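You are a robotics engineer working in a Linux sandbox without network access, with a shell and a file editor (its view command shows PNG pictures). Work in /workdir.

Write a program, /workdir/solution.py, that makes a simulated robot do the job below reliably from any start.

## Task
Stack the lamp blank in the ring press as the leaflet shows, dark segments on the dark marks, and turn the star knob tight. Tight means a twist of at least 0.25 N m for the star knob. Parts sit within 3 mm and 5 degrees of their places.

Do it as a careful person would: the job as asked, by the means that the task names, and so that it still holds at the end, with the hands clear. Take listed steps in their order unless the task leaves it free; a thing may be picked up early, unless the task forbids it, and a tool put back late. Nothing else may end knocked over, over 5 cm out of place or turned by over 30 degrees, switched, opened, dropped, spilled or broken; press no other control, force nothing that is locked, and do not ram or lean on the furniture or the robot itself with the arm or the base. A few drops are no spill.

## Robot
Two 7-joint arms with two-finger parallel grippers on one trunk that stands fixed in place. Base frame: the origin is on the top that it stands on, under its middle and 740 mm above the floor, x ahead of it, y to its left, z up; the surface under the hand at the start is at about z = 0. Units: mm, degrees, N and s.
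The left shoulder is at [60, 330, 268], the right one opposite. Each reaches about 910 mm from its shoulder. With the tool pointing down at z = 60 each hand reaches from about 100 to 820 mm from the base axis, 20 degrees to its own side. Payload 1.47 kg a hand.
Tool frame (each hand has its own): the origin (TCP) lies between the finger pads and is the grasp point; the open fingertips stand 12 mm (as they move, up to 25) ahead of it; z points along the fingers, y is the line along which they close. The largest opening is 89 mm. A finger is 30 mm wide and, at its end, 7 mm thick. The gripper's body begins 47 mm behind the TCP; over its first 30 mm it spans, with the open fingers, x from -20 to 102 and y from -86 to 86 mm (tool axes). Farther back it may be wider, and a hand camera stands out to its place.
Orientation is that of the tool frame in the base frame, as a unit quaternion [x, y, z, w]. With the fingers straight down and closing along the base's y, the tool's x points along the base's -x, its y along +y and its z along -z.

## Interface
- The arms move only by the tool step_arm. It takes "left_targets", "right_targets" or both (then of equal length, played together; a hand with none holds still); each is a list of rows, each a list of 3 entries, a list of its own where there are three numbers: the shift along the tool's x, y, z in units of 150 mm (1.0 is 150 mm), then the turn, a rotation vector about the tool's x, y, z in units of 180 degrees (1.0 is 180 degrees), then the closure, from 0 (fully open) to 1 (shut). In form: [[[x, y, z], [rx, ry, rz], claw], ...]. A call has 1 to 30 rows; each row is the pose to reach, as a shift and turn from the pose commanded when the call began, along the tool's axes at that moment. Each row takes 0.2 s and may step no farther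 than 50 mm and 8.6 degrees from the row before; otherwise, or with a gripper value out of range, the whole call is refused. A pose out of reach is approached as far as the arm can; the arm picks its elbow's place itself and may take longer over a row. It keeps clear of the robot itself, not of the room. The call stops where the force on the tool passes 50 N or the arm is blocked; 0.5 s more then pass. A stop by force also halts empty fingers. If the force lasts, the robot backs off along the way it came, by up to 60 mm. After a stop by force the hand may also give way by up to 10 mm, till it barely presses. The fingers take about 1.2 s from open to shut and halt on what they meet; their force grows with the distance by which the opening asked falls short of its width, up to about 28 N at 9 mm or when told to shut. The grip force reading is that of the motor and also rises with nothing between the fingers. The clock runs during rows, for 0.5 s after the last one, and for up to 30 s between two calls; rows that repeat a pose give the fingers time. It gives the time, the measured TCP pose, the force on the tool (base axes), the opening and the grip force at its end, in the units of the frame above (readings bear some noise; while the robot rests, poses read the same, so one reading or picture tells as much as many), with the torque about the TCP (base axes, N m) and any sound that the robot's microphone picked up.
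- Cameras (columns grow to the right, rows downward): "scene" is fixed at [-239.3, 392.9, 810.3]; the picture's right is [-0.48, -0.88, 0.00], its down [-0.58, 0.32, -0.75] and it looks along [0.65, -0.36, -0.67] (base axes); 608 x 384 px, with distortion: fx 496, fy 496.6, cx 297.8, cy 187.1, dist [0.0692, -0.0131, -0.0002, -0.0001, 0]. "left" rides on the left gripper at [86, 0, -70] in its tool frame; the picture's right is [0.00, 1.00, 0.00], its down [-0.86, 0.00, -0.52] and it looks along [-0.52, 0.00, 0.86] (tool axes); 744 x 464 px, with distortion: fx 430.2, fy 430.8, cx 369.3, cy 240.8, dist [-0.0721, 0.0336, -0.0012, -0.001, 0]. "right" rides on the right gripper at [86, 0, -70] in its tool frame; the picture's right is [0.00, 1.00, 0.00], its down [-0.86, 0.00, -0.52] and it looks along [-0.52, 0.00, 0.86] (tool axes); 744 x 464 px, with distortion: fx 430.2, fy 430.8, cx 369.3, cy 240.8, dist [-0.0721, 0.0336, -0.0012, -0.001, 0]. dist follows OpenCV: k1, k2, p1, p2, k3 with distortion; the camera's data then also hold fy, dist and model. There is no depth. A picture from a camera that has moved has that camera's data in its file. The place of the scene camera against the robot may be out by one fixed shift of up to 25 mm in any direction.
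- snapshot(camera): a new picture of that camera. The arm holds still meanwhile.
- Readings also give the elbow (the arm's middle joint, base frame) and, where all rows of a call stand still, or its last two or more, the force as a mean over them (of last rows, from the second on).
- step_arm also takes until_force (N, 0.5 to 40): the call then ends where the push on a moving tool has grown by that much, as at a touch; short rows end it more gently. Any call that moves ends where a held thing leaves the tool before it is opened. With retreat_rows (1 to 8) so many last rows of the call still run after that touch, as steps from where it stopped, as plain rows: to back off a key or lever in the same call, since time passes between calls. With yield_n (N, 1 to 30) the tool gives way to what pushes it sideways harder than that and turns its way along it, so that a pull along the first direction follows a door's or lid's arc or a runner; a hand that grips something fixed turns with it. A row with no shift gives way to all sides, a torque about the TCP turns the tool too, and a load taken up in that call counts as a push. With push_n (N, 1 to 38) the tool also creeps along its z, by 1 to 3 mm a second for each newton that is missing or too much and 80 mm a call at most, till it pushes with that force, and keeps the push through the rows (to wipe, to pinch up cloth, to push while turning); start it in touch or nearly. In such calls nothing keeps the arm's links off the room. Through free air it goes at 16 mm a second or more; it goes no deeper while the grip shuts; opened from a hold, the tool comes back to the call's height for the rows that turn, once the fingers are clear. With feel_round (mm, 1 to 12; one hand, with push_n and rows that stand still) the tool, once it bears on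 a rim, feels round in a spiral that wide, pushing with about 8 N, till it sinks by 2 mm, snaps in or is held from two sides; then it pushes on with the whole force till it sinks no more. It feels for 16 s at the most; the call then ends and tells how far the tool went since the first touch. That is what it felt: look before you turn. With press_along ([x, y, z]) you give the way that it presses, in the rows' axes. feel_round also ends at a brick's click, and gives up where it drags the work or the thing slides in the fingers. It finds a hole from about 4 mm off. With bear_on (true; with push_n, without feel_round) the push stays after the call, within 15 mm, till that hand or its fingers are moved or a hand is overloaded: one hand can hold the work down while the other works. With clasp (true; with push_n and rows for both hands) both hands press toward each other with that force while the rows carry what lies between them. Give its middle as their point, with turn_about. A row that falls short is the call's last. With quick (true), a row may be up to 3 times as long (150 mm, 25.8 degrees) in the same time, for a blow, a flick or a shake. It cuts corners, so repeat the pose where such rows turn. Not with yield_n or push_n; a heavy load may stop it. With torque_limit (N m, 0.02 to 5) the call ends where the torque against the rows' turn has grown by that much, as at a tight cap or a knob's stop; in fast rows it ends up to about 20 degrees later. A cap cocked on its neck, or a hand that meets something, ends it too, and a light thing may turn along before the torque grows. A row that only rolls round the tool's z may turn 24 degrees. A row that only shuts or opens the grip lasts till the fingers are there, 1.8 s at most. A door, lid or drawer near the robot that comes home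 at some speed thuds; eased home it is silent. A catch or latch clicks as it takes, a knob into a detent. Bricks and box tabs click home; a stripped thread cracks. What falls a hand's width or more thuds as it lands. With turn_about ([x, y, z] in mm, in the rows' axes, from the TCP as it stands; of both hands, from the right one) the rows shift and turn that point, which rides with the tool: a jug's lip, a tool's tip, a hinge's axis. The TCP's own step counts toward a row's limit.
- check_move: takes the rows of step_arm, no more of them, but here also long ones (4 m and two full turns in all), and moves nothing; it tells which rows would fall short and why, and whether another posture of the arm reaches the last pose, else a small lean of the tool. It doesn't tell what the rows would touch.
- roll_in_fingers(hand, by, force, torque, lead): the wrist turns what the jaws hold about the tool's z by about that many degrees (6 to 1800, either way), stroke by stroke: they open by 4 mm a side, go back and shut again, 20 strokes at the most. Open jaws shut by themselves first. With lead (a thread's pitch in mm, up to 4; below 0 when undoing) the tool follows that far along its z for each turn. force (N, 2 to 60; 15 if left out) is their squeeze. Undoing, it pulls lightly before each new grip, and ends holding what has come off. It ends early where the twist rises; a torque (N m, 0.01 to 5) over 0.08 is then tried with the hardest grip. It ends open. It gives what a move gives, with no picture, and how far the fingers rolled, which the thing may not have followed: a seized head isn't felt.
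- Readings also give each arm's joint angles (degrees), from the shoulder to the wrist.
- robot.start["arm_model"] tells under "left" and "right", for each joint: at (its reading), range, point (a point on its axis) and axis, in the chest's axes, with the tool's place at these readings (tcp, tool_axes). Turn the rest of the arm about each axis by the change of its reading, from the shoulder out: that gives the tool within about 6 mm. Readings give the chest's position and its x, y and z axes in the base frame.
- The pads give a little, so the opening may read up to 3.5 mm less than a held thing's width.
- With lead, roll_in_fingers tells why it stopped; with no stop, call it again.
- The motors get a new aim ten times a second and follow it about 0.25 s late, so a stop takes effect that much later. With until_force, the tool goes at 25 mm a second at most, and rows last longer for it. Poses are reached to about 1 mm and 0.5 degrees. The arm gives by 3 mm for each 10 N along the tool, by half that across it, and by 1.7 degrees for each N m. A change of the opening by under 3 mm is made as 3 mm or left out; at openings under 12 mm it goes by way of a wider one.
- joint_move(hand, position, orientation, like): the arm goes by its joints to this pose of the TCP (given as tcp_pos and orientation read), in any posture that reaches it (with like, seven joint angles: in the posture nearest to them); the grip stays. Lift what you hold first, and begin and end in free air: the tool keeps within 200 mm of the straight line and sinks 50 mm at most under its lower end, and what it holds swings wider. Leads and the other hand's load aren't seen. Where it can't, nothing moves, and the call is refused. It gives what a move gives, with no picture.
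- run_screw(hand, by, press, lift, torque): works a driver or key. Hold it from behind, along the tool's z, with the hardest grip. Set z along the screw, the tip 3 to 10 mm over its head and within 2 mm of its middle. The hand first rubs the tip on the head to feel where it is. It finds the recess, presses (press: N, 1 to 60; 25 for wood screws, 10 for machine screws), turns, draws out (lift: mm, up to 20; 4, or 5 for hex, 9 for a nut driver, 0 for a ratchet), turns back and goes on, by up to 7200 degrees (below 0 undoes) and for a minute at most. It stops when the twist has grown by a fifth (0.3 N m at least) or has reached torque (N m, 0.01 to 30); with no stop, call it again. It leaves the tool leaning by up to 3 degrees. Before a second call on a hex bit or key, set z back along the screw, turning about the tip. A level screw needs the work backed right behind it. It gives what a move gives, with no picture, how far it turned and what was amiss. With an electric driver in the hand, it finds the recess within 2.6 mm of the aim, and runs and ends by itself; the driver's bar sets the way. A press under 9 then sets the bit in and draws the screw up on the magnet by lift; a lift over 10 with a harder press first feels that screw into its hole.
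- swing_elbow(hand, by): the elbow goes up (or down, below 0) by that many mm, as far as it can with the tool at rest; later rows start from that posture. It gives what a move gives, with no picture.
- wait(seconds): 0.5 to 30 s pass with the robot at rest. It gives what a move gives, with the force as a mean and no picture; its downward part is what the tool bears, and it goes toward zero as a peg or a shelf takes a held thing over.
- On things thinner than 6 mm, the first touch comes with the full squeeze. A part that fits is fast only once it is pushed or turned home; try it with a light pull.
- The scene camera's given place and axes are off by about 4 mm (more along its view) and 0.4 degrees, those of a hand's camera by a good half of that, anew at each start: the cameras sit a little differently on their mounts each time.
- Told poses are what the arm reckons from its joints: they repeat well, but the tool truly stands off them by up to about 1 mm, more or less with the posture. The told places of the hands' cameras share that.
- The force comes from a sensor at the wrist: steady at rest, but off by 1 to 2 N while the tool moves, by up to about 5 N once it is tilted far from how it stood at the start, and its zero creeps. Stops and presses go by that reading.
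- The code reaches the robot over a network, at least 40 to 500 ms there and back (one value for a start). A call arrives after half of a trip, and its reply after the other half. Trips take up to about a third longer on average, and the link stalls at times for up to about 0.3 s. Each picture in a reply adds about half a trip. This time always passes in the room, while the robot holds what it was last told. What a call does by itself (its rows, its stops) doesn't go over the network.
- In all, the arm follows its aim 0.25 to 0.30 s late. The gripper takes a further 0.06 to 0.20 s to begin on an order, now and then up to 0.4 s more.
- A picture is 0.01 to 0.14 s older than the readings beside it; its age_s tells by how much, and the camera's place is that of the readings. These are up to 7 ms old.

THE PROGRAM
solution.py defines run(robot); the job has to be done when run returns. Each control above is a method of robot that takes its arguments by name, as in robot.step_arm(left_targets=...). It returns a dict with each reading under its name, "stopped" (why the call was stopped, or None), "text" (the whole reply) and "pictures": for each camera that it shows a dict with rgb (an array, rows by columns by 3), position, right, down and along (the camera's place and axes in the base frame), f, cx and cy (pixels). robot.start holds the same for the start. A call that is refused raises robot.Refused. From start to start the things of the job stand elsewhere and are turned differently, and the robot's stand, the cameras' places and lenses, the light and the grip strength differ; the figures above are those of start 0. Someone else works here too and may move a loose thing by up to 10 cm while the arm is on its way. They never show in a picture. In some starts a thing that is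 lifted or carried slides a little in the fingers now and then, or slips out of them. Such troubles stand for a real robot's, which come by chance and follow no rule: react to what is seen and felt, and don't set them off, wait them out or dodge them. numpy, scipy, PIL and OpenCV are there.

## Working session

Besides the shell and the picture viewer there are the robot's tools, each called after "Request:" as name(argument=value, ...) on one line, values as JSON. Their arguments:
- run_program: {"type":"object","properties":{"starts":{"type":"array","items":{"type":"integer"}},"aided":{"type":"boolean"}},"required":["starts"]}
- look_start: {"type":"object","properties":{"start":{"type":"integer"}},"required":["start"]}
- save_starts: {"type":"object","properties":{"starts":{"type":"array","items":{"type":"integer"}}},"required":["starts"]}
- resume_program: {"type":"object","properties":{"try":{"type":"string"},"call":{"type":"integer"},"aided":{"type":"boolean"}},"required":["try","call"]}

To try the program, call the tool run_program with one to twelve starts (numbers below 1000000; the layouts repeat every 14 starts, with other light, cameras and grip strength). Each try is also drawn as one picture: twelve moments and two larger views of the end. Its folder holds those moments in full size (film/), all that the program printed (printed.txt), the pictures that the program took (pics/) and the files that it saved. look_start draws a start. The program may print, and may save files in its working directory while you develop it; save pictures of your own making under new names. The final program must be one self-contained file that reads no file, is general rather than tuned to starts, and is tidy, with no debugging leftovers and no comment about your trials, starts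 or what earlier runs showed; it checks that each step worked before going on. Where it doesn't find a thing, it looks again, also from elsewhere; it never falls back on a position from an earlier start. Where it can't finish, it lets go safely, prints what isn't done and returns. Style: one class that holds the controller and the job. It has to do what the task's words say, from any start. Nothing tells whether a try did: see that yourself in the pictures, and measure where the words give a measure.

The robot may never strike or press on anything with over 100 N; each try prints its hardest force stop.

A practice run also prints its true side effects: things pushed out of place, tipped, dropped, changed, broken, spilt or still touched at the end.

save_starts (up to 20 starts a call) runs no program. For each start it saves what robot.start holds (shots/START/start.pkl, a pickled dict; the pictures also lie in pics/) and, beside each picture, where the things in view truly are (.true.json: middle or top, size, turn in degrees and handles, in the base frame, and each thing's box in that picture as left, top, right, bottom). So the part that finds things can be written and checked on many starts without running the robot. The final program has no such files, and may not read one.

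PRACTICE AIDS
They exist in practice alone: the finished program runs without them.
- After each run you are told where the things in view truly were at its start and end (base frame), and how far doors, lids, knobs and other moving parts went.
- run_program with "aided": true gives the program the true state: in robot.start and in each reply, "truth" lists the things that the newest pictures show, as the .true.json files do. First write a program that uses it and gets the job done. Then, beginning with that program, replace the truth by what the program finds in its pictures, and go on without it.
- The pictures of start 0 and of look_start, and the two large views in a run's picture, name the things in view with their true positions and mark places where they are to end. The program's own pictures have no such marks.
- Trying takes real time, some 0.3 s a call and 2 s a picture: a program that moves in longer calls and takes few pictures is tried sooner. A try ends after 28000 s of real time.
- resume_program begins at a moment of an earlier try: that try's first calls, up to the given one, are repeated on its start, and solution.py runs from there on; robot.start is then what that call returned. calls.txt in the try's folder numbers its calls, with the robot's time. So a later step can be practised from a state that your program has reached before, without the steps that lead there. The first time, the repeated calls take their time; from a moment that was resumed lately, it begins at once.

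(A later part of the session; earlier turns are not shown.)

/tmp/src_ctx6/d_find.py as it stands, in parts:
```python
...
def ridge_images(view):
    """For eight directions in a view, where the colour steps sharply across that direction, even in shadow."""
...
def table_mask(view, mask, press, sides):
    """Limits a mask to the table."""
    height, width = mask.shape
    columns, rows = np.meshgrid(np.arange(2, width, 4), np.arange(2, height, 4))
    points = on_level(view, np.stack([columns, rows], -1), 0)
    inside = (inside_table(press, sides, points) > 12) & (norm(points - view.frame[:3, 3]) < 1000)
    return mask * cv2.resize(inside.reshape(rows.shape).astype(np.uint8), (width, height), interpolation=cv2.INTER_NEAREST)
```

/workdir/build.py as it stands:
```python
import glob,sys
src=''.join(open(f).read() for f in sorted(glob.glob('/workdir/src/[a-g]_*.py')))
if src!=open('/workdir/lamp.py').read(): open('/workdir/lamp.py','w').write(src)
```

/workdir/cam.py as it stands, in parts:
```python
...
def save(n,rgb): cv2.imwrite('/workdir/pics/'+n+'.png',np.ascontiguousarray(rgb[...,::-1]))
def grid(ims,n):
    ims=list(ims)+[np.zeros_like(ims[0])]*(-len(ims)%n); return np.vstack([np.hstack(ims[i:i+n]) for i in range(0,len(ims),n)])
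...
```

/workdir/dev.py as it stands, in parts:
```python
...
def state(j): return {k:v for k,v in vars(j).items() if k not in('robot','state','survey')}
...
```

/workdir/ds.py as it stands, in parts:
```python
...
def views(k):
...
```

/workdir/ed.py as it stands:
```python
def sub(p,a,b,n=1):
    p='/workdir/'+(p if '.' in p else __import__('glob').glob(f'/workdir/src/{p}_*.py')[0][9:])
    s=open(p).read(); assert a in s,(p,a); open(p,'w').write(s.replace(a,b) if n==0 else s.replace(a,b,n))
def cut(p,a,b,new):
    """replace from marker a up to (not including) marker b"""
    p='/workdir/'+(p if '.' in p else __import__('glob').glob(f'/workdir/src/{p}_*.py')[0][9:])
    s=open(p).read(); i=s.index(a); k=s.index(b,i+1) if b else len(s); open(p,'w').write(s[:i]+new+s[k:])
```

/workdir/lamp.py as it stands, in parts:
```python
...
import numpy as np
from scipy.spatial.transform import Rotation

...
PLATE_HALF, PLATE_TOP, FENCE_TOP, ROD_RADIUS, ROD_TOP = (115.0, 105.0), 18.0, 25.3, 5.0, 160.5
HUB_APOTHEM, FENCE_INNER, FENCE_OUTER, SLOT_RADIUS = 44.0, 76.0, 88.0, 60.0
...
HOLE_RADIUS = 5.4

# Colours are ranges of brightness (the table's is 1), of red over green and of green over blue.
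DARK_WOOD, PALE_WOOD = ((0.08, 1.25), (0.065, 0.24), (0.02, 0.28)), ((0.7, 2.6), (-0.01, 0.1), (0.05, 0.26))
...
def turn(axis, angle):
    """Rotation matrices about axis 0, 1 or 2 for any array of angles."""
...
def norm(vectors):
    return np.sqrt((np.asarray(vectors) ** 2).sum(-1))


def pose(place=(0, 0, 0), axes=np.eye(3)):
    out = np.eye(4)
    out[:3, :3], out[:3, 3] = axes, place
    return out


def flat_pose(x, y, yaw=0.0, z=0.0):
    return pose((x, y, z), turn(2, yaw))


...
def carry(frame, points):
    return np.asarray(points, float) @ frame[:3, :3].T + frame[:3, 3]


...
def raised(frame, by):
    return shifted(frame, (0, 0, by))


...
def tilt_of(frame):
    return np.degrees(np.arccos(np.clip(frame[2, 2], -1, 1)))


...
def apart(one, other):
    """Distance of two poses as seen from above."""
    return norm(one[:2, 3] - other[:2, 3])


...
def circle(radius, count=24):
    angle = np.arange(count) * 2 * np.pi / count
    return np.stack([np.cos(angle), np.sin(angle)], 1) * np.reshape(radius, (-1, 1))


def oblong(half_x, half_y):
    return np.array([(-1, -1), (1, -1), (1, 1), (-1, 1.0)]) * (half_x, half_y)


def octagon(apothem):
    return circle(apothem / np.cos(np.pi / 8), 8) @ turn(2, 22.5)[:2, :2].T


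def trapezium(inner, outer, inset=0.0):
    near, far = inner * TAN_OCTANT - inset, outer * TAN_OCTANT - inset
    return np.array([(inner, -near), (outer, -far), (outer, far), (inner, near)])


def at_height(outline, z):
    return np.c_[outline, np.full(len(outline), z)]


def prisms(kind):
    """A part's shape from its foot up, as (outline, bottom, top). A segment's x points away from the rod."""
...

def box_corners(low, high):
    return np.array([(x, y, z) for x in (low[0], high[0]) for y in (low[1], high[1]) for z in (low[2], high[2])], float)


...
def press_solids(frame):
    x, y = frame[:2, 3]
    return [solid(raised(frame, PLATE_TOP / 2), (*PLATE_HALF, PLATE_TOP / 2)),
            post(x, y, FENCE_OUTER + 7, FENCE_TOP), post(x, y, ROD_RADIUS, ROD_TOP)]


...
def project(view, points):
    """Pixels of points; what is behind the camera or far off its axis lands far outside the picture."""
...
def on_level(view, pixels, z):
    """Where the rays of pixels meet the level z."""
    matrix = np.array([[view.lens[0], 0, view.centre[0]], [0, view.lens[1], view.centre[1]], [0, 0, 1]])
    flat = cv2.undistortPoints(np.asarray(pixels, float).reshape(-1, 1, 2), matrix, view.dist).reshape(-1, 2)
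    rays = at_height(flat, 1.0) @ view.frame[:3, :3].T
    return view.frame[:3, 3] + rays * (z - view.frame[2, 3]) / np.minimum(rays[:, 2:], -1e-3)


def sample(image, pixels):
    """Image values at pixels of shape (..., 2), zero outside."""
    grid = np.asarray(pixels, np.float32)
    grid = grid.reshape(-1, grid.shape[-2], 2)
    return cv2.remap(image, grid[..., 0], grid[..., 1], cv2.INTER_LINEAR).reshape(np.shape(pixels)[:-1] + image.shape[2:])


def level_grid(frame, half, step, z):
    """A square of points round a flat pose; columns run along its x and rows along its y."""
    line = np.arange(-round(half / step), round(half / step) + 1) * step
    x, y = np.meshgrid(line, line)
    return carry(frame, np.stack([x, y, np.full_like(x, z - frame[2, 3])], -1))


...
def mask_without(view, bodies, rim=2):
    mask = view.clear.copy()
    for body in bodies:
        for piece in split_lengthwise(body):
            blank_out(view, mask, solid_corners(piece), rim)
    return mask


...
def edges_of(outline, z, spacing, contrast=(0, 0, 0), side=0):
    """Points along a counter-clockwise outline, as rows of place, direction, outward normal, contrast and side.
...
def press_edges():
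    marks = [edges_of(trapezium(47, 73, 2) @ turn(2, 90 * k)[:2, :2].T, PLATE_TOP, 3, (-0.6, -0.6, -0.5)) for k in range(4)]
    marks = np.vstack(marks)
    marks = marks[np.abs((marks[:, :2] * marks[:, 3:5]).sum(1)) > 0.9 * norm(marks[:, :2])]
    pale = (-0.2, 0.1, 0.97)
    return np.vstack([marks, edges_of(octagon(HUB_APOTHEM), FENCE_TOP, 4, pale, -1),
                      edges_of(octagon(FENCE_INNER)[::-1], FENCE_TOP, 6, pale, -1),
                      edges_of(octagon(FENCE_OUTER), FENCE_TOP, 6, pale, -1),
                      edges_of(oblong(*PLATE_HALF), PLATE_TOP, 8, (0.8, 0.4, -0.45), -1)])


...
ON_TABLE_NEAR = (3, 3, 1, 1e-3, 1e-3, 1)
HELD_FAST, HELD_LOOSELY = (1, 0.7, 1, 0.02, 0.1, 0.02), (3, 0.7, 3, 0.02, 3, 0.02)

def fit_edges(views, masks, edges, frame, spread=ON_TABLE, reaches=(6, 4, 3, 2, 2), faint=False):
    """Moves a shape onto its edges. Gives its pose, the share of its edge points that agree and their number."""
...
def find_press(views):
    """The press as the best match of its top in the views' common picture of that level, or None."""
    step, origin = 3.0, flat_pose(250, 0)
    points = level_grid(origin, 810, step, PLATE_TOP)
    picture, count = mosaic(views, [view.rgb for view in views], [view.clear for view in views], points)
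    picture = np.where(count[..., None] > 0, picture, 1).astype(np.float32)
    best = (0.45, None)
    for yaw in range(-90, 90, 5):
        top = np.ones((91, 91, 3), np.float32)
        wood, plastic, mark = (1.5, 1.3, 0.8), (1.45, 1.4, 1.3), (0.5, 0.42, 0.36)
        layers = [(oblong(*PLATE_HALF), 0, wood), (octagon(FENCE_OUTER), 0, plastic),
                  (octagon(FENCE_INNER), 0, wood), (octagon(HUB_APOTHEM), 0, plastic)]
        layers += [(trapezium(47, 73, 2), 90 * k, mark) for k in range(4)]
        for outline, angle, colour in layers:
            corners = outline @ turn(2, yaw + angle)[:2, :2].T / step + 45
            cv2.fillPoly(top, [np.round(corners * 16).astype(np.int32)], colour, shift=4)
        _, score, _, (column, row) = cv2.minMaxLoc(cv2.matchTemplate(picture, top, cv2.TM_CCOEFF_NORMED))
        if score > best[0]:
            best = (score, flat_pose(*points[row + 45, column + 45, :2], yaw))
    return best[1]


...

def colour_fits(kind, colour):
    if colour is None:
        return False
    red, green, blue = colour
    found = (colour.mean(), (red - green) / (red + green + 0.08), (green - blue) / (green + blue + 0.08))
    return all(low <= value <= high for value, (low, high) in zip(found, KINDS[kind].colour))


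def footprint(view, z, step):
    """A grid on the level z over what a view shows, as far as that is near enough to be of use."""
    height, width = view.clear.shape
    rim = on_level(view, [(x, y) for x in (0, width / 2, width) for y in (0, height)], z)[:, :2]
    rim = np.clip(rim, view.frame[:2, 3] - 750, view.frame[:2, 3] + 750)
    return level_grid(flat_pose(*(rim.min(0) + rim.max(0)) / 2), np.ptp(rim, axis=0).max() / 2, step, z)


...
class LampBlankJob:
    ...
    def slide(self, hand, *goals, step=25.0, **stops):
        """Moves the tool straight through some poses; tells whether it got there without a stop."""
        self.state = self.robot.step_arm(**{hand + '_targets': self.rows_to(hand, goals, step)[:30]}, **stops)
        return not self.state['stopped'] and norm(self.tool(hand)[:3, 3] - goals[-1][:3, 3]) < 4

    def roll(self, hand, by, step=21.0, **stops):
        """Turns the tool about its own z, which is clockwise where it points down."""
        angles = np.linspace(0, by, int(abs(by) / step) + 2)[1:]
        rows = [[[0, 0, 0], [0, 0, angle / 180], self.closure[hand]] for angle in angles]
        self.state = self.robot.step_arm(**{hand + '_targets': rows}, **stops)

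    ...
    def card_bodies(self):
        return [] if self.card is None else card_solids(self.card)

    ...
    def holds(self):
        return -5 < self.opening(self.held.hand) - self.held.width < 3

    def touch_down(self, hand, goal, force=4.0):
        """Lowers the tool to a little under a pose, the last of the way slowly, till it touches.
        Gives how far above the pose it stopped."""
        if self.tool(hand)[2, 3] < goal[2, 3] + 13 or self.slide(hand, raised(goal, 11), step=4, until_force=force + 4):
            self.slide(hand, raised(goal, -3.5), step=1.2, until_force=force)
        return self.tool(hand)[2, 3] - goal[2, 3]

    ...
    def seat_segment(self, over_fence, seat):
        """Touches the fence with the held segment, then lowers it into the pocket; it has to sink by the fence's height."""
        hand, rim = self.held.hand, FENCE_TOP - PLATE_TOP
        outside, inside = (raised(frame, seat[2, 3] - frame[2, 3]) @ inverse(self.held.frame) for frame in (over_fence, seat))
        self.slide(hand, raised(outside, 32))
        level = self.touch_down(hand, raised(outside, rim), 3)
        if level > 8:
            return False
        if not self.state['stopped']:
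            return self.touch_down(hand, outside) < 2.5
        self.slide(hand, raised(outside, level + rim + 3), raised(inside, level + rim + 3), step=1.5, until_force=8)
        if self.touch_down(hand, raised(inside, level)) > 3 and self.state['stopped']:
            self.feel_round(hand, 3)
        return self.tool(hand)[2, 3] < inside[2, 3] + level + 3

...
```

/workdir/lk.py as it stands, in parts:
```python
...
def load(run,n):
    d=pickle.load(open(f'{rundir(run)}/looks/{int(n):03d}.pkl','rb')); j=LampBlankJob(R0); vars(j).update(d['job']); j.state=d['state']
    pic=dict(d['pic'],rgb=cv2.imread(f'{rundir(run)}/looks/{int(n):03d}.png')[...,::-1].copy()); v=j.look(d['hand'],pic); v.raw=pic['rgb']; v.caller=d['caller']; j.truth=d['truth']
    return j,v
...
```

```bash
cd /workdir && cp -r src /tmp/src_ctx7 && cat > /tmp/e1.py <<'EOF'
from ed import *
sub('g',"return -5 < self.opening","return -3.6 < self.opening")
sub('g','''    def touch_down(self, hand, goal, force=4.0):
        """Lowers the tool to a little under a pose, the last of the way slowly, till it touches.''','''    def touch_down(self, hand, goal, force=4.0, beyond=3.5):
        """Lowers the tool to somewhat beyond a pose, the last of the way slowly, till it touches.''')
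sub('g',"self.slide(hand, raised(goal, -3.5), step=1.2","self.slide(hand, raised(goal, -beyond), step=1.2")
sub('g','''        level = self.touch_down(hand, raised(outside, rim), 3)
        if level > 8:
            return False
        if not self.state['stopped']:
            return self.touch_down(hand, outside) < 2.5
''','''        level = self.touch_down(hand, raised(outside, rim), 3, rim + 3.5)
        if not -4.8 < level < 8:
            return level < 0
''')
sub('c',"(1, 0.7, 1, 0.02, 0.1, 0.02)","(1, 0.7, 0.12, 0.02, 0.1, 0.02)")
cut('a','# Colours are ranges','ORDER =','''# Colours are ranges of brightness (the table's is 1), of yellowness and of the redness that goes beyond it.
DARK_WOOD, PALE_WOOD = ((0.08, 1.25), (0.02, 0.28), (0.022, 0.15)), ((0.6, 2.6), (0.05, 0.26), (-0.08, 0.022))
KINDS = {
    'dark segment': Record(width=30.0, height=26.0, colour=DARK_WOOD),
    'pale segment': Record(width=30.0, height=26.0, colour=PALE_WOOD),
    'shoulder disc': Record(width=53.0, height=36.0, colour=((0.1, 1.4), (0.09, 0.36), (0.03, 0.2))),
    'large ring': Record(width=58.0, height=20.0, colour=PALE_WOOD),
    'middle ring': Record(width=50.0, height=20.0, colour=((0.2, 1.4), (0.0, 0.22), (0.16, 0.45))),
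    'small ring': Record(width=42.0, height=20.0, colour=DARK_WOOD),
    'washer': Record(width=36.0, height=9.0, colour=((0.3, 3.0), (-0.08, 0.15), (-0.08, 0.07))),
    'star knob': Record(width=56.0, height=30.0, colour=((0.0, 1.2), (-0.06, 0.14), (-0.06, 0.07))),
}
''')
cut('d','def colour_fits','def footprint','''def colour_miss(kind, rgb):
    """How far colours lie outside those of a kind of part."""
    red, green, blue = np.moveaxis(rgb, -1, 0)
    yellowness = (green - blue) / (green + blue + 0.08)
    found = (rgb.mean(-1), yellowness, (red - green) / (red + green + 0.08) - 0.6 * yellowness)
    return sum(weight * np.abs(value - np.clip(value, *limits))
               for value, limits, weight in zip(found, KINDS[kind].colour, (0.1, 1, 1)))


def colour_fits(kind, colour):
    return colour is not None and colour_miss(kind, colour) == 0


''')
EOF
PYTHONPATH=. python3 /tmp/e1.py && python3 build.py; python3 - <<'EOF'
import pickle,numpy as np
np.set_printoptions(precision=3,suppress=True,linewidth=200)
rows=pickle.load(open('/tmp/cols.pkl','rb'))
for k,r in rows.items():
    r=np.array(r); r=np.c_[r[:,0],r[:,2],r[:,1]-0.6*r[:,2]]; print(k,len(r),*[np.percentile(c,[0,2,50,98,100]) for c in r.T])
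EOF
grep -n "look\|state\|search\|forget\|suspect" runs/026_start29/log.txt | tail -22; grep -n "look\|state\|search\|forget\|suspect" runs/026_start37/log.txt | tail -32 | head -20
```

```text
dark segment 113 [0.175 0.284 0.517 0.685 0.739] [0.05  0.058 0.094 0.187 0.224] [0.033 0.046 0.074 0.086 0.093]
star knob 24 [0.208 0.219 0.322 0.787 0.828] [-0.007 -0.005  0.026  0.069  0.075] [-0.004 -0.003  0.008  0.022  0.022]
pale segment 121 [0.783 0.92  1.356 1.707 1.81 ] [0.071 0.099 0.125 0.156 0.175] [-0.033 -0.031 -0.019 -0.011  0.012]
middle ring 38 [0.423 0.46  0.74  1.021 1.023] [0.038 0.044 0.091 0.147 0.165] [0.247 0.25  0.299 0.325 0.331]
large ring 37 [0.93  0.97  1.365 1.834 1.854] [0.097 0.097 0.116 0.144 0.146] [-0.023 -0.022 -0.017 -0.012 -0.011]
small ring 35 [0.454 0.458 0.684 0.976 1.003] [0.059 0.059 0.095 0.127 0.13 ] [0.057 0.059 0.079 0.086 0.086]
washer 45 [0.769 0.79  1.075 2.187 2.189] [-0.018 -0.017  0.02   0.088  0.091] [-0.016 -0.014 -0.002  0.008  0.011]
shoulder disc 2 [0.617 0.621 0.701 0.781 0.784] [0.208 0.208 0.211 0.215 0.215] [0.105 0.105 0.109 0.113 0.113]
278: suspect[[ 200.9 -255.1  104.4] 250] -> None
282:=== state 181 stack 3 loose 10 unseen 412
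283:search() real367
291:  #189 look right by search
294: search -> None [9s]
295:=== state 189 stack 3 loose 10 unseen 369
296:search() real376
298:  #191 look right by search
300: search -> None
301:=== state 191 stack 3 loose 10 unseen 345
302:search() real378
304:  #193 look right by search
306: search -> None
307:=== state 193 stack 3 loose 10 unseen 335
308:search() real380
310:  #195 look right by search
312: search -> None
313:=== state 195 stack 3 loose 11 unseen 308
320:  #200 look right by pick
326:  #205 look right by check_hold
336:  #212 look right by check_hold
343:=== state 216 stack 3 loose 11 unseen 308
519:search() real519
526:  #325 look right by search
527: search -> None [8s]
528:=== state 325 stack 10 loose 3 unseen 375
529:search() real528
531:  #327 look right by search
532: search -> None
533:=== state 327 stack 10 loose 3 unseen 332
534:search() real531
536:  #329 look right by search
537: search -> None
538:=== state 329 stack 10 loose 3 unseen 320
539:search() real533
541:  #331 look right by search
542: search -> None
543:=== state 331 stack 10 loose 3 unseen 311
544:search() real535
546:  #333 look right by search
547: search -> None
548:=== state 333 stack 10 loose 3 unseen 305
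```

```bash
cd /workdir && python3 - <<'EOF'
from lk import *
ims=[]
for run,ns in (('026_start29',(189,191,193,195)),('026_start37',(325,327,329,331)),('029_start49',(404,407,410,412))):
    for n in ns:
        try: j,v=load(run,n)
        except Exception as e: print(run,n,'x'); continue
        T=j.truth['things'] if isinstance(j.truth,dict) else j.truth
        print(run,n,[(t['name'],t['centre'],t['yaw'],t['tilt']) for t in T if (t['tilt']>2 and 'leaf' not in t['name']) or 'middle' in t['name'] and '37' in run])
        im=v.raw.copy(); cv2.putText(im,f'{run} {n}',(5,20),0,.6,(255,255,0),2); ims.append(cv2.resize(im,None,fx=.6,fy=.6,interpolation=cv2.INTER_AREA))
save('a',grid(ims,4))
print(T[0].keys())
EOF
```

```text
026_start29 189 [('dark segment', [115.0, 28.0, 15.0], 173.0, 90)]
026_start29 191 [('dark segment', [115.0, 28.0, 15.0], 173.0, 90)]
026_start29 193 [('dark segment', [115.0, 28.0, 15.0], 173.0, 90)]
026_start29 195 [('dark segment', [115.0, 28.0, 15.0], 173.0, 90)]
026_start37 325 [('middle neck ring', [451.0, 110.0, 68.0], -29.0, 0)]
026_start37 327 [('middle neck ring', [451.0, 110.0, 68.0], -29.0, 0)]
026_start37 329 [('middle neck ring', [451.0, 110.0, 68.0], -29.0, 0)]
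026_start37 331 [('middle neck ring', [451.0, 110.0, 68.0], -29.0, 0)]
029_start49 404 [('star knob', [128.0, 3.0, 19.0], 63.0, 41)]
029_start49 407 [('star knob', [128.0, 3.0, 19.0], 63.0, 41)]
029_start49 410 [('star knob', [128.0, 3.0, 19.0], 63.0, 41)]
029_start49 412 x
dict_keys(['name', 'centre', 'size', 'yaw', 'tilt', 'foot_top_z'])
```

View /workdir/pics/a.png

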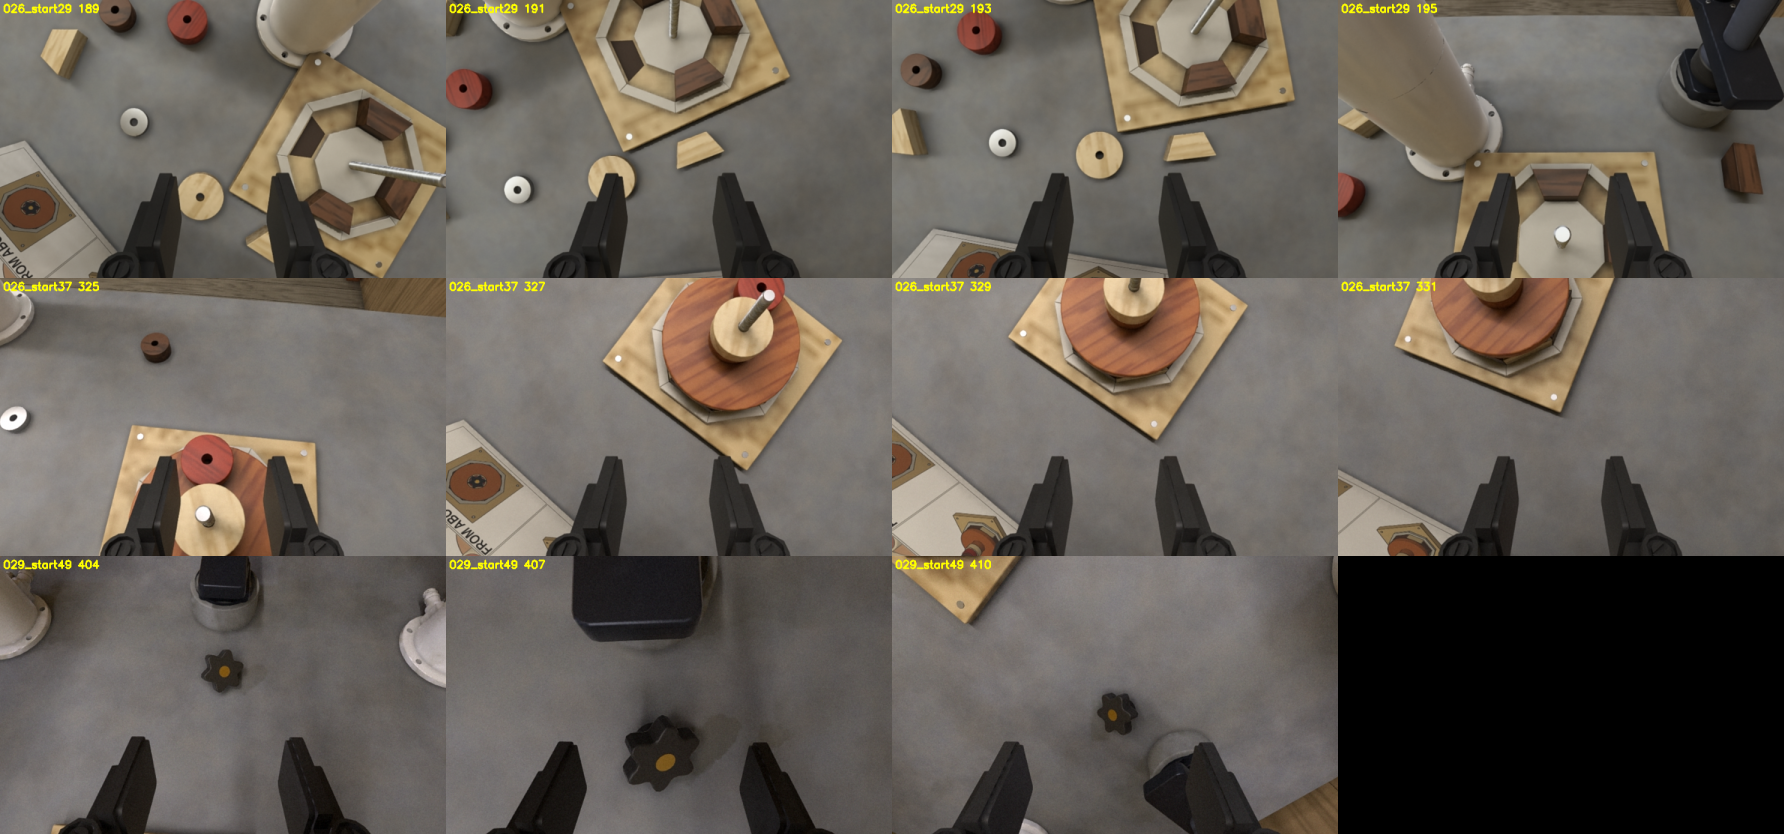

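```bash
cd /workdir
cat >> src/d_find.py <<'EOF'


# ---------------------------------------------------------------- finding a part that may lie any way, on anything

def face_edges(kind, spacing):
    """A part's outer edges twice over: with the normal of one of the two faces that meet there, then with the other's."""
    shape, height, pairs = prisms(kind), KINDS[kind].height, []
    widest = max((outline for outline, _, _ in shape), key=np.ptp)
    rims = [(outline, z, up) for outline, bottom, top in shape for z, up in ((bottom, -1), (top, 1))
            if outline is widest or z in (0, height)]
    for outline, z, up in rims:
        pairs += [(row[:6], row[6:9], (0, 0, up)) for row in edges_of(outline, z, spacing)]
    if 'segment' in kind:
        walls = edges_of(widest, 0, 100)[:, 6:9]
        pairs += [((*corner, z, 0, 0, 1), walls[k - 1], walls[k])
                  for k, corner in enumerate(widest) for z in np.arange(3, height - 2, spacing)]
    else:
        pairs += [(row[:6], (0, 0, up), (0, 0, up)) for z, up in ((0, -1), (height, 1))
                  for row in edges_of(circle(7 if kind == 'star knob' and z else HOLE_RADIUS, 12), z, spacing)]
    return np.array([[(*line, *normals[k], 0, 0, 0, 1) for line, *normals in pairs] for k in range(2)])


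def without_edges(view, mask, things):
    """A mask less the edges that a view may show of some things, which are given as (prisms, pose)."""
    mask = mask.copy()
    for shape, frame in things:
        for outline, bottom, top in shape:
            rims = np.array([project(view, carry(frame, at_height(outline, z))) for z in (bottom, top)]).round().astype(np.int32)
            if np.abs(rims).max() < 3000:
                cv2.polylines(mask, [*rims, *rims.swapaxes(0, 1)[:8 * (len(outline) < 9)]], True, 0, 4)
    return mask


def relief(things, centre, half):
    """The height of some flat-lying things for each mm of a square, a little drawn in at their walls."""
    heights = np.zeros((2 * half,) * 2, np.float32)
    for shape, frame in sorted(things, key=lambda thing: thing[1][2, 3]):
        for outline, _, top in shape:
            corners = carry(frame, at_height(outline, top))
            cv2.fillPoly(heights, [(corners[:, :2] - centre[:2] + half).round().astype(np.int32)], corners[0, 2])
    return cv2.erode(heights, np.ones((7, 7), np.uint8))


def stray_clues(view, mask, open_mask, kind, blur):
    """An image of: the edges that nothing known accounts for, as vectors at twice their angle; where edges count;
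    and how well the colour suits a kind of part, from -1 to 1."""
    edges = np.einsum('kij,kc->ijc', ridge_images(view), -circle(1, 8)).astype(np.float32)
    edges *= (open_mask / np.maximum(norm(edges), 1.2))[..., None]
    suits = (2 * np.exp(-colour_miss(kind, cv2.GaussianBlur(view.rgb, (0, 0), 1.5)) / 0.02) - 1) * mask
    return cv2.GaussianBlur(np.dstack([edges * np.hypot(blur, 1.2), open_mask, suits]).astype(np.float32), (0, 0), blur)


def stray_scores(views, clues, edges, inside, frames):
    """How well each of some poses of a part, given by its edges and by points inside it, suits the clues."""
    axes, places = frames[:, :3, :3].swapaxes(1, 2), frames[:, None, :3, 3]
    points, along, found, sought, colour = edges[0, :, :3] @ axes + places, edges[0, :, 3:6] @ axes, 0, 0, 0
    for view, image in zip(views, clues):
        sight = (axes @ (view.frame[:3, 3] - places).swapaxes(1, 2))[..., 0]
        weight = np.choose(sum(sight @ normals.T > 0.08 * norm(sight)[:, None] for normals in edges[..., 6:9]), (0, 1, 0.6))
        pixels = project(view, points)
        doubled = ((project(view, points + along) - pixels) @ (1, 1j)) ** 2
        doubled /= np.abs(doubled) + 1e-6
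        there = sample(image, pixels)
        found += (weight * (there[..., 0] * doubled.real + there[..., 1] * doubled.imag)).sum(1)
        sought += (weight * (0.2 + 0.8 * there[..., 2])).sum(1)
        colour += sample(image, project(view, inside @ axes + places))[..., 3].mean(1)
    return 0.75 * found / sought + 0.25 * colour / len(views)


def find_stray(views, masks, kind, things, centre, random):
    """The pose of a part that rests any way on the table or on some known things near a place, and its score.
    Many guesses are bettered by random steps, ever fewer and on ever sharper clues."""
    half, all_edges = 330, face_edges(kind, 6)
    edges = all_edges[:, ::all_edges.shape[1] // 75 + 1]
    middle = edges[0, :, :3].mean(0)
    inside = middle + (edges[0, ::4, :3] - middle) * 0.7
    heights, open_masks = relief(things, centre, half), [without_edges(view, mask, things) for view, mask in zip(views, masks)]

    def ground(points):
        return sample(heights, points[..., :2] - centre[:2] + half)

    def settled(places, axes, play):
        frames = np.tile(np.eye(4), (len(axes), 1, 1))
        frames[:, :3, :3], frames[:, :3, 3] = axes, places - axes @ middle
        points = edges[0, :, :3] @ axes.swapaxes(1, 2) + frames[:, None, :3, 3]
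        gaps = (points[..., 2] - ground(points)).min(1)
        frames[:, 2, 3] -= gaps - gaps.clip(-play, play)
        return frames

    def clues_at(blur):
        return [stray_clues(*seen, kind, blur) for seen in zip(views, masks, open_masks)]

    def scored(frames):
        return np.concatenate([stray_scores(views, clues, edges, inside, some)
                               for some in np.array_split(frames, len(frames) // 1000 + 1)])

    clues, grid = clues_at(5), level_grid(flat_pose(*centre[:2]), half - 60, 4, 0)
    grid[..., 2] = ground(grid) + middle[2]
    odds = np.mean([sample(cv2.GaussianBlur(norm(image[..., :2]), (0, 0), 14) * (1.15 + image[..., 3]), project(view, grid))
                    for view, image in zip(views, clues)], 0).ravel().astype(float) ** 4 + 1e-12
    count, faces = 30000, -ConvexHull(edges[0, :, :3]).equations[:, :3]
    ups = np.where(random.random((count, 1)) < 0.2, (0, 0, 1), random.choice(faces, count))
    ups = ups + random.normal(size=(count, 3)) * random.choice([0, 0.3], (count, 1))
    axes = (turn(2, random.uniform(0, 360, count)) @ turn(1, -np.degrees(np.arccos(ups[:, 2] / norm(ups))))
            @ turn(2, -np.degrees(np.arctan2(ups[:, 1], ups[:, 0]))))
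    frames = settled(random.choice(grid.reshape(-1, 3), count, p=odds / odds.sum()), axes, 0)
    for blur, kept, rounds in ((5, 300, 5), (3, 100, 8), (1.5, 25, 16)):
        frames = frames[np.argsort(-scored(frames))[:kept]]
        clues = clues_at(blur)
        for _ in range(rounds):
            steps = random.normal(size=(12, kept, 6)) * (0.8, 0.8, 0.8, 2.5, 2.5, 2.5) * blur * np.linspace(0, 1, 12)[:, None, None]
            turns = Rotation.from_rotvec(steps[..., 3:].reshape(-1, 3), degrees=True).as_matrix().reshape(12, kept, 3, 3)
            places = frames[:, :3, :3] @ middle + frames[:, :3, 3] + steps[..., :3]
            tried = settled(places.reshape(-1, 3), (turns @ frames[:, :3, :3]).reshape(-1, 3, 3), 2)
            frames = tried[scored(tried).reshape(12, kept).argmax(0) * kept + np.arange(kept)]
    scores = scored(frames)
    best = frames[scores.argmax()]
    return fit_edges(views, open_masks, np.vstack(face_edges(kind, 3)), best, (1, 1, 1, 2, 2, 2), (2, 2), True)[0], scores.max()
EOF
cat > /tmp/e2.py <<'EOF'
from ed import *
sub('a','from scipy.spatial.transform','from scipy.spatial import ConvexHull\nfrom scipy.spatial.transform')
sub('a','''def box_corners(''','''PRESS_PRISMS = [(oblong(*PLATE_HALF), 0, PLATE_TOP), (octagon(FENCE_OUTER), PLATE_TOP, FENCE_TOP),
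                (octagon(FENCE_INNER), FENCE_TOP, PLATE_TOP), (octagon(HUB_APOTHEM), PLATE_TOP, FENCE_TOP)]
MARKS = [trapezium(47, 73, 2) @ turn(2, 90 * k)[:2, :2].T for k in range(4)]


def box_corners(''')
sub('c','''    marks = [edges_of(trapezium(47, 73, 2) @ turn(2, 90 * k)[:2, :2].T, PLATE_TOP, 3, (-0.6, -0.6, -0.5)) for k in range(4)]
    marks = np.vstack(marks)
''','''    marks = np.vstack([edges_of(mark, PLATE_TOP, 3, (-0.6, -0.6, -0.5)) for mark in MARKS])
''')
cut('c','''        layers = [(oblong''','''            cv2.fillPoly(top''','''        outlines = [outline for outline, _, _ in PRESS_PRISMS] + MARKS
        for outline, colour in zip(outlines, [wood, plastic] * 2 + [mark] * 4):
            corners = outline @ turn(2, yaw)[:2, :2].T / step + 45
''')
EOF
PYTHONPATH=. python3 /tmp/e2.py; cat > t27.py <<'EOF'
"""stray finder offline: t27.py RUN:kind:n,n,n ..."""
from lk import *
import sys,time
def things_of(j,kind):
    return [(PRESS_PRISMS+[(m,PLATE_TOP,PLATE_TOP) for m in MARKS],j.press)]+[(prisms(p.kind),p.frame) for p in j.stack+j.loose if not(p.kind==kind and any(apart(p.frame,pose(t['centre']))<30 and (t['tilt']>2 or t['centre'][2]>20) for t in TR(j)) and any(p is q for q in j.loose))]
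def TR(j): return j.truth['things'] if isinstance(j.truth,dict) else j.truth
def draw(v,kind,F):
    im=v.raw.copy(); E=face_edges(kind,3); s=(v.frame[:3,3]-F[:3,3])@F[:3,:3]
    vis=((E[...,6:9]@s)>0).any(0)
    for u in project(v,carry(F,E[0,vis,:3])): cv2.circle(im,tuple(np.round(u*4).astype(int)),3,(0,255,0),-1,cv2.LINE_AA,2)
    c=project(v,F[:3,3]).round().astype(int).clip(90,(744-90,464-90)); return cv2.resize(im[c[1]-90:c[1]+90,c[0]-90:c[0]+90],None,fx=1.5,fy=1.5)
if __name__=='__main__':
  ims=[]
  for a in sys.argv[1:]:
    run,k,ns=a.split(':'); kind=[x for x in KINDS if x.startswith(k)][0]
    jv=[load(run,n) for n in ns.split(',')]; j=jv[-1][0]; views=[v for _,v in jv]
    masks=[table_mask(v,mask_without(v,press_solids(j.press)[2:]+j.card_bodies(),3),j.press,j.sides) for v in views]
    centre=on_level(views[0],[views[0].centre],10)[0]
    for seed in range(2):
        t=time.time(); F,s=find_stray(views,masks,kind,things_of(j,kind),centre,np.random.default_rng(seed))
        c=carry(F,(0,0,KINDS[kind].height/2)); tr=min(TR(j),key=lambda t:norm(t['centre']-c))
        print(a,f'score {s:.2f}',c,f'tilt {tilt_of(F):.1f} xz {F[2,0]:.2f}',tr['name'],tr['centre'],tr['tilt'],f'{time.time()-t:.0f}s')
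    ims+=[draw(v,kind,F) for v in views]
  save('a',grid(ims,6))
EOF
python3 t27.py 026_start29:dark:195 026_start29:dark:193 026_start37:middle:325 026_start37:middle:325,327,329 026_start37:middle:329 029_start49:star:404 029_start49:star:404,407,410
```

```text
Traceback (most recent call last):
  File "/workdir/t27.py", line 20, in <module>
    t=time.time(); F,s=find_stray(views,masks,kind,things_of(j,kind),centre,np.random.default_rng(seed))
                       ~~~~~~~~~~^^^^^^^^^^^^^^^^^^^^^^^^^^^^^^^^^^^^^^^^^^^^^^^^^^^^^^^^^^^^^^^^^^^^^^^
  File "/workdir/lamp.py", line 999, in find_stray
    heights, open_masks = relief(things, centre, half), [without_edges(view, mask, things) for view, mask in zip(views, masks)]
                                                         ~~~~~~~~~~~~~^^^^^^^^^^^^^^^^^^^^
  File "/workdir/lamp.py", line 952, in without_edges
    cv2.polylines(mask, [*rims, *rims.swapaxes(0, 1)[:8 * (len(outline) < 9)]], True, 0, 4)
    ~~~~~~~~~~~~~^^^^^^^^^^^^^^^^^^^^^^^^^^^^^^^^^^^^^^^^^^^^^^^^^^^^^^^^^^^^^^^^^^^^^^^^^^
cv2.error: OpenCV(4.12.0) /io/opencv/modules/imgproc/src/drawing.cpp:2458: error: (-215:Assertion failed) p.checkVector(2, CV_32S) >= 0 in function 'polylines'
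```

```bash
cd /workdir && cat > /tmp/e3.py <<'EOF'
from ed import *
cut('d','''            rims = np.array([project(view, carry(frame, at_height(outline, z)))''','''    return mask


def relief''','''            lines = [np.linspace(at_height(outline, z), at_height(np.roll(outline, -1, 0), z), 5, axis=1) for z in (bottom, top)]
            lines += [np.linspace(at_height(outline, bottom), at_height(outline, top), 5, axis=1)] * (len(outline) == 4)
            cv2.polylines(mask, project(view, carry(frame, np.vstack(lines))).round().astype(np.int32).copy(), False, 0, 4)
''')
EOF
PYTHONPATH=. python3 /tmp/e3.py; python3 t27.py 026_start29:dark:195 026_start29:dark:193 026_start37:middle:325 026_start37:middle:325,327,329 026_start37:middle:329 029_start49:star:404 029_start49:star:404,407,410
```

```text
026_start29:dark:195 score 0.80 [ 133.78 -191.35   74.15] tilt 104.1 xz -0.01 dark segment [134.0, -191.0, 31.0] 0 2s
026_start29:dark:195 score 0.84 [ 142.52 -184.56   75.65] tilt 101.6 xz 0.09 dark segment [134.0, -191.0, 31.0] 0 2s
026_start29:dark:193 score 0.93 [ 265.39 -208.35   67.95] tilt 97.1 xz 0.41 dark segment [255.0, -190.0, 31.0] 0 2s
026_start29:dark:193 score 0.74 [ 264.47 -199.87   62.12] tilt 96.4 xz 0.99 dark segment [255.0, -190.0, 31.0] 0 2s
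026_start37:middle:325 score 0.69 [455.18 105.61  84.38] tilt 96.7 xz -0.80 middle neck ring [451.0, 110.0, 68.0] 0 2s
026_start37:middle:325 score 0.69 [455.48 105.54  84.63] tilt 97.2 xz 0.13 middle neck ring [451.0, 110.0, 68.0] 0 2s
026_start37:middle:325,327,329 score 0.43 [457.36 101.18  91.13] tilt 55.1 xz 0.08 middle neck ring [451.0, 110.0, 68.0] 0 5s
026_start37:middle:325,327,329 score 0.42 [456.3  102.11  90.7 ] tilt 55.2 xz -0.18 middle neck ring [451.0, 110.0, 68.0] 0 5s
026_start37:middle:329 score 0.62 [462.49  49.93 126.89] tilt 89.7 xz -0.01 large neck ring [460.0, 54.0, 90.0] 0 2s
026_start37:middle:329 score 0.60 [462.46  51.07 126.9 ] tilt 89.9 xz -0.84 large neck ring [460.0, 54.0, 90.0] 0 2s
029_start49:star:404 score 0.82 [-42.58  72.8   25.26] tilt 101.3 xz 0.85 star knob [128.0, 3.0, 19.0] 41 2s
029_start49:star:404 score 0.80 [-57.01  71.47  26.7 ] tilt 98.9 xz -0.70 star knob [128.0, 3.0, 19.0] 41 2s
029_start49:star:404,407,410 score 0.50 [89.23 -6.44 20.2 ] tilt 55.4 xz -0.74 star knob [128.0, 3.0, 19.0] 41 5s
029_start49:star:404,407,410 score 0.49 [ 79.62 -32.04  21.84] tilt 55.4 xz 0.80 star knob [128.0, 3.0, 19.0] 41 5s
```

```bash
cd /workdir && cat > /tmp/v.py <<'EOF'
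from t27 import *
ims=[]
for run,n,kind in (('026_start29',195,'dark segment'),('026_start37',325,'middle ring'),('029_start49',404,'star knob')):
    j,v=load(run,n); m=table_mask(v,mask_without(v,press_solids(j.press)[2:]+j.card_bodies(),3),j.press,j.sides)
    om=without_edges(v,m,things_of(j,kind)); c=stray_clues(v,m,om,kind,1.5)
    ims+=[(np.dstack([norm(c[...,:2]),norm(c[...,:2]),norm(c[...,:2])+0.5*(1-c[...,2])]).clip(0,1)*255).astype(np.uint8),(np.dstack([c[...,3]*.5+.5]*3)*255).astype(np.uint8)]
save('a',grid(ims,2))
EOF
PYTHONPATH=. python3 /tmp/v.py
```

```text
Traceback (most recent call last):
  File "/tmp/v.py", line 1, in <module>
    from t27 import *
  File "/workdir/t27.py", line 2, in <module>
    from lk import *
  File "/workdir/lk.py", line 1, in <module>
    import pickle,glob,sys,os,numpy as np,cv2
ModuleNotFoundError: No module named 'cv2'
```

View /workdir/pics/a.png

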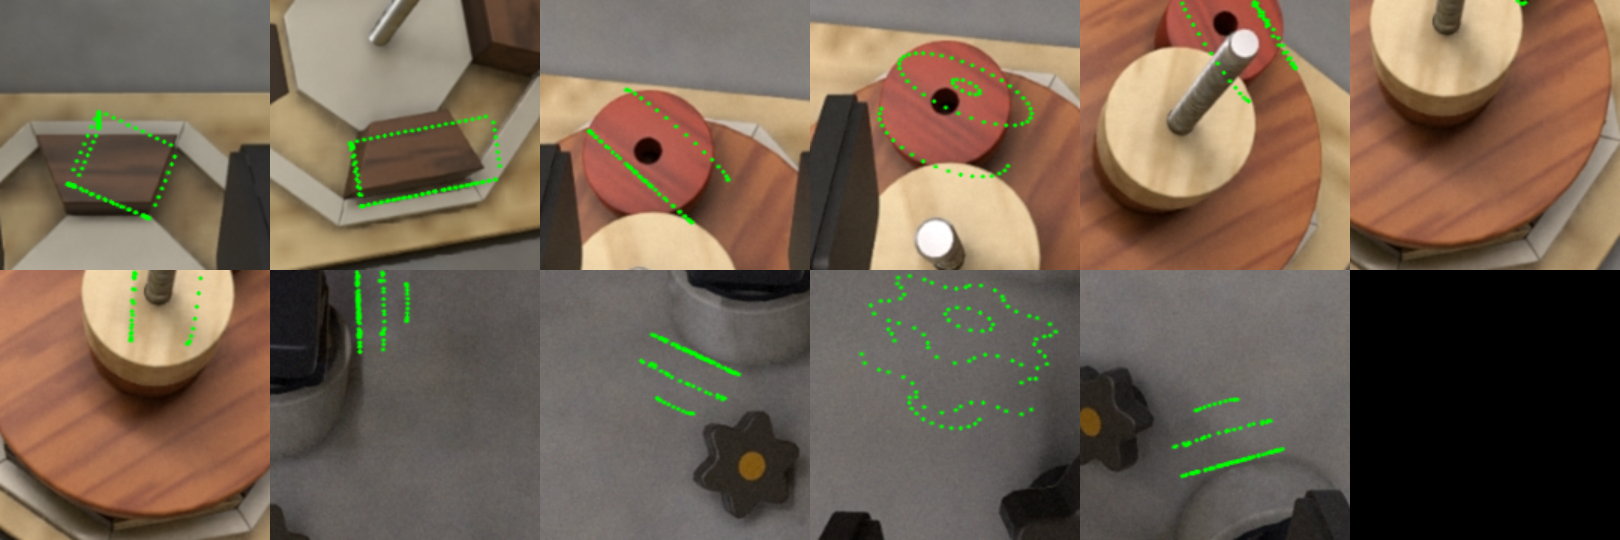

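```bash
cd /workdir && cp /tmp/v.py t28.py && python3 t28.py
```

```text
(no output)
```

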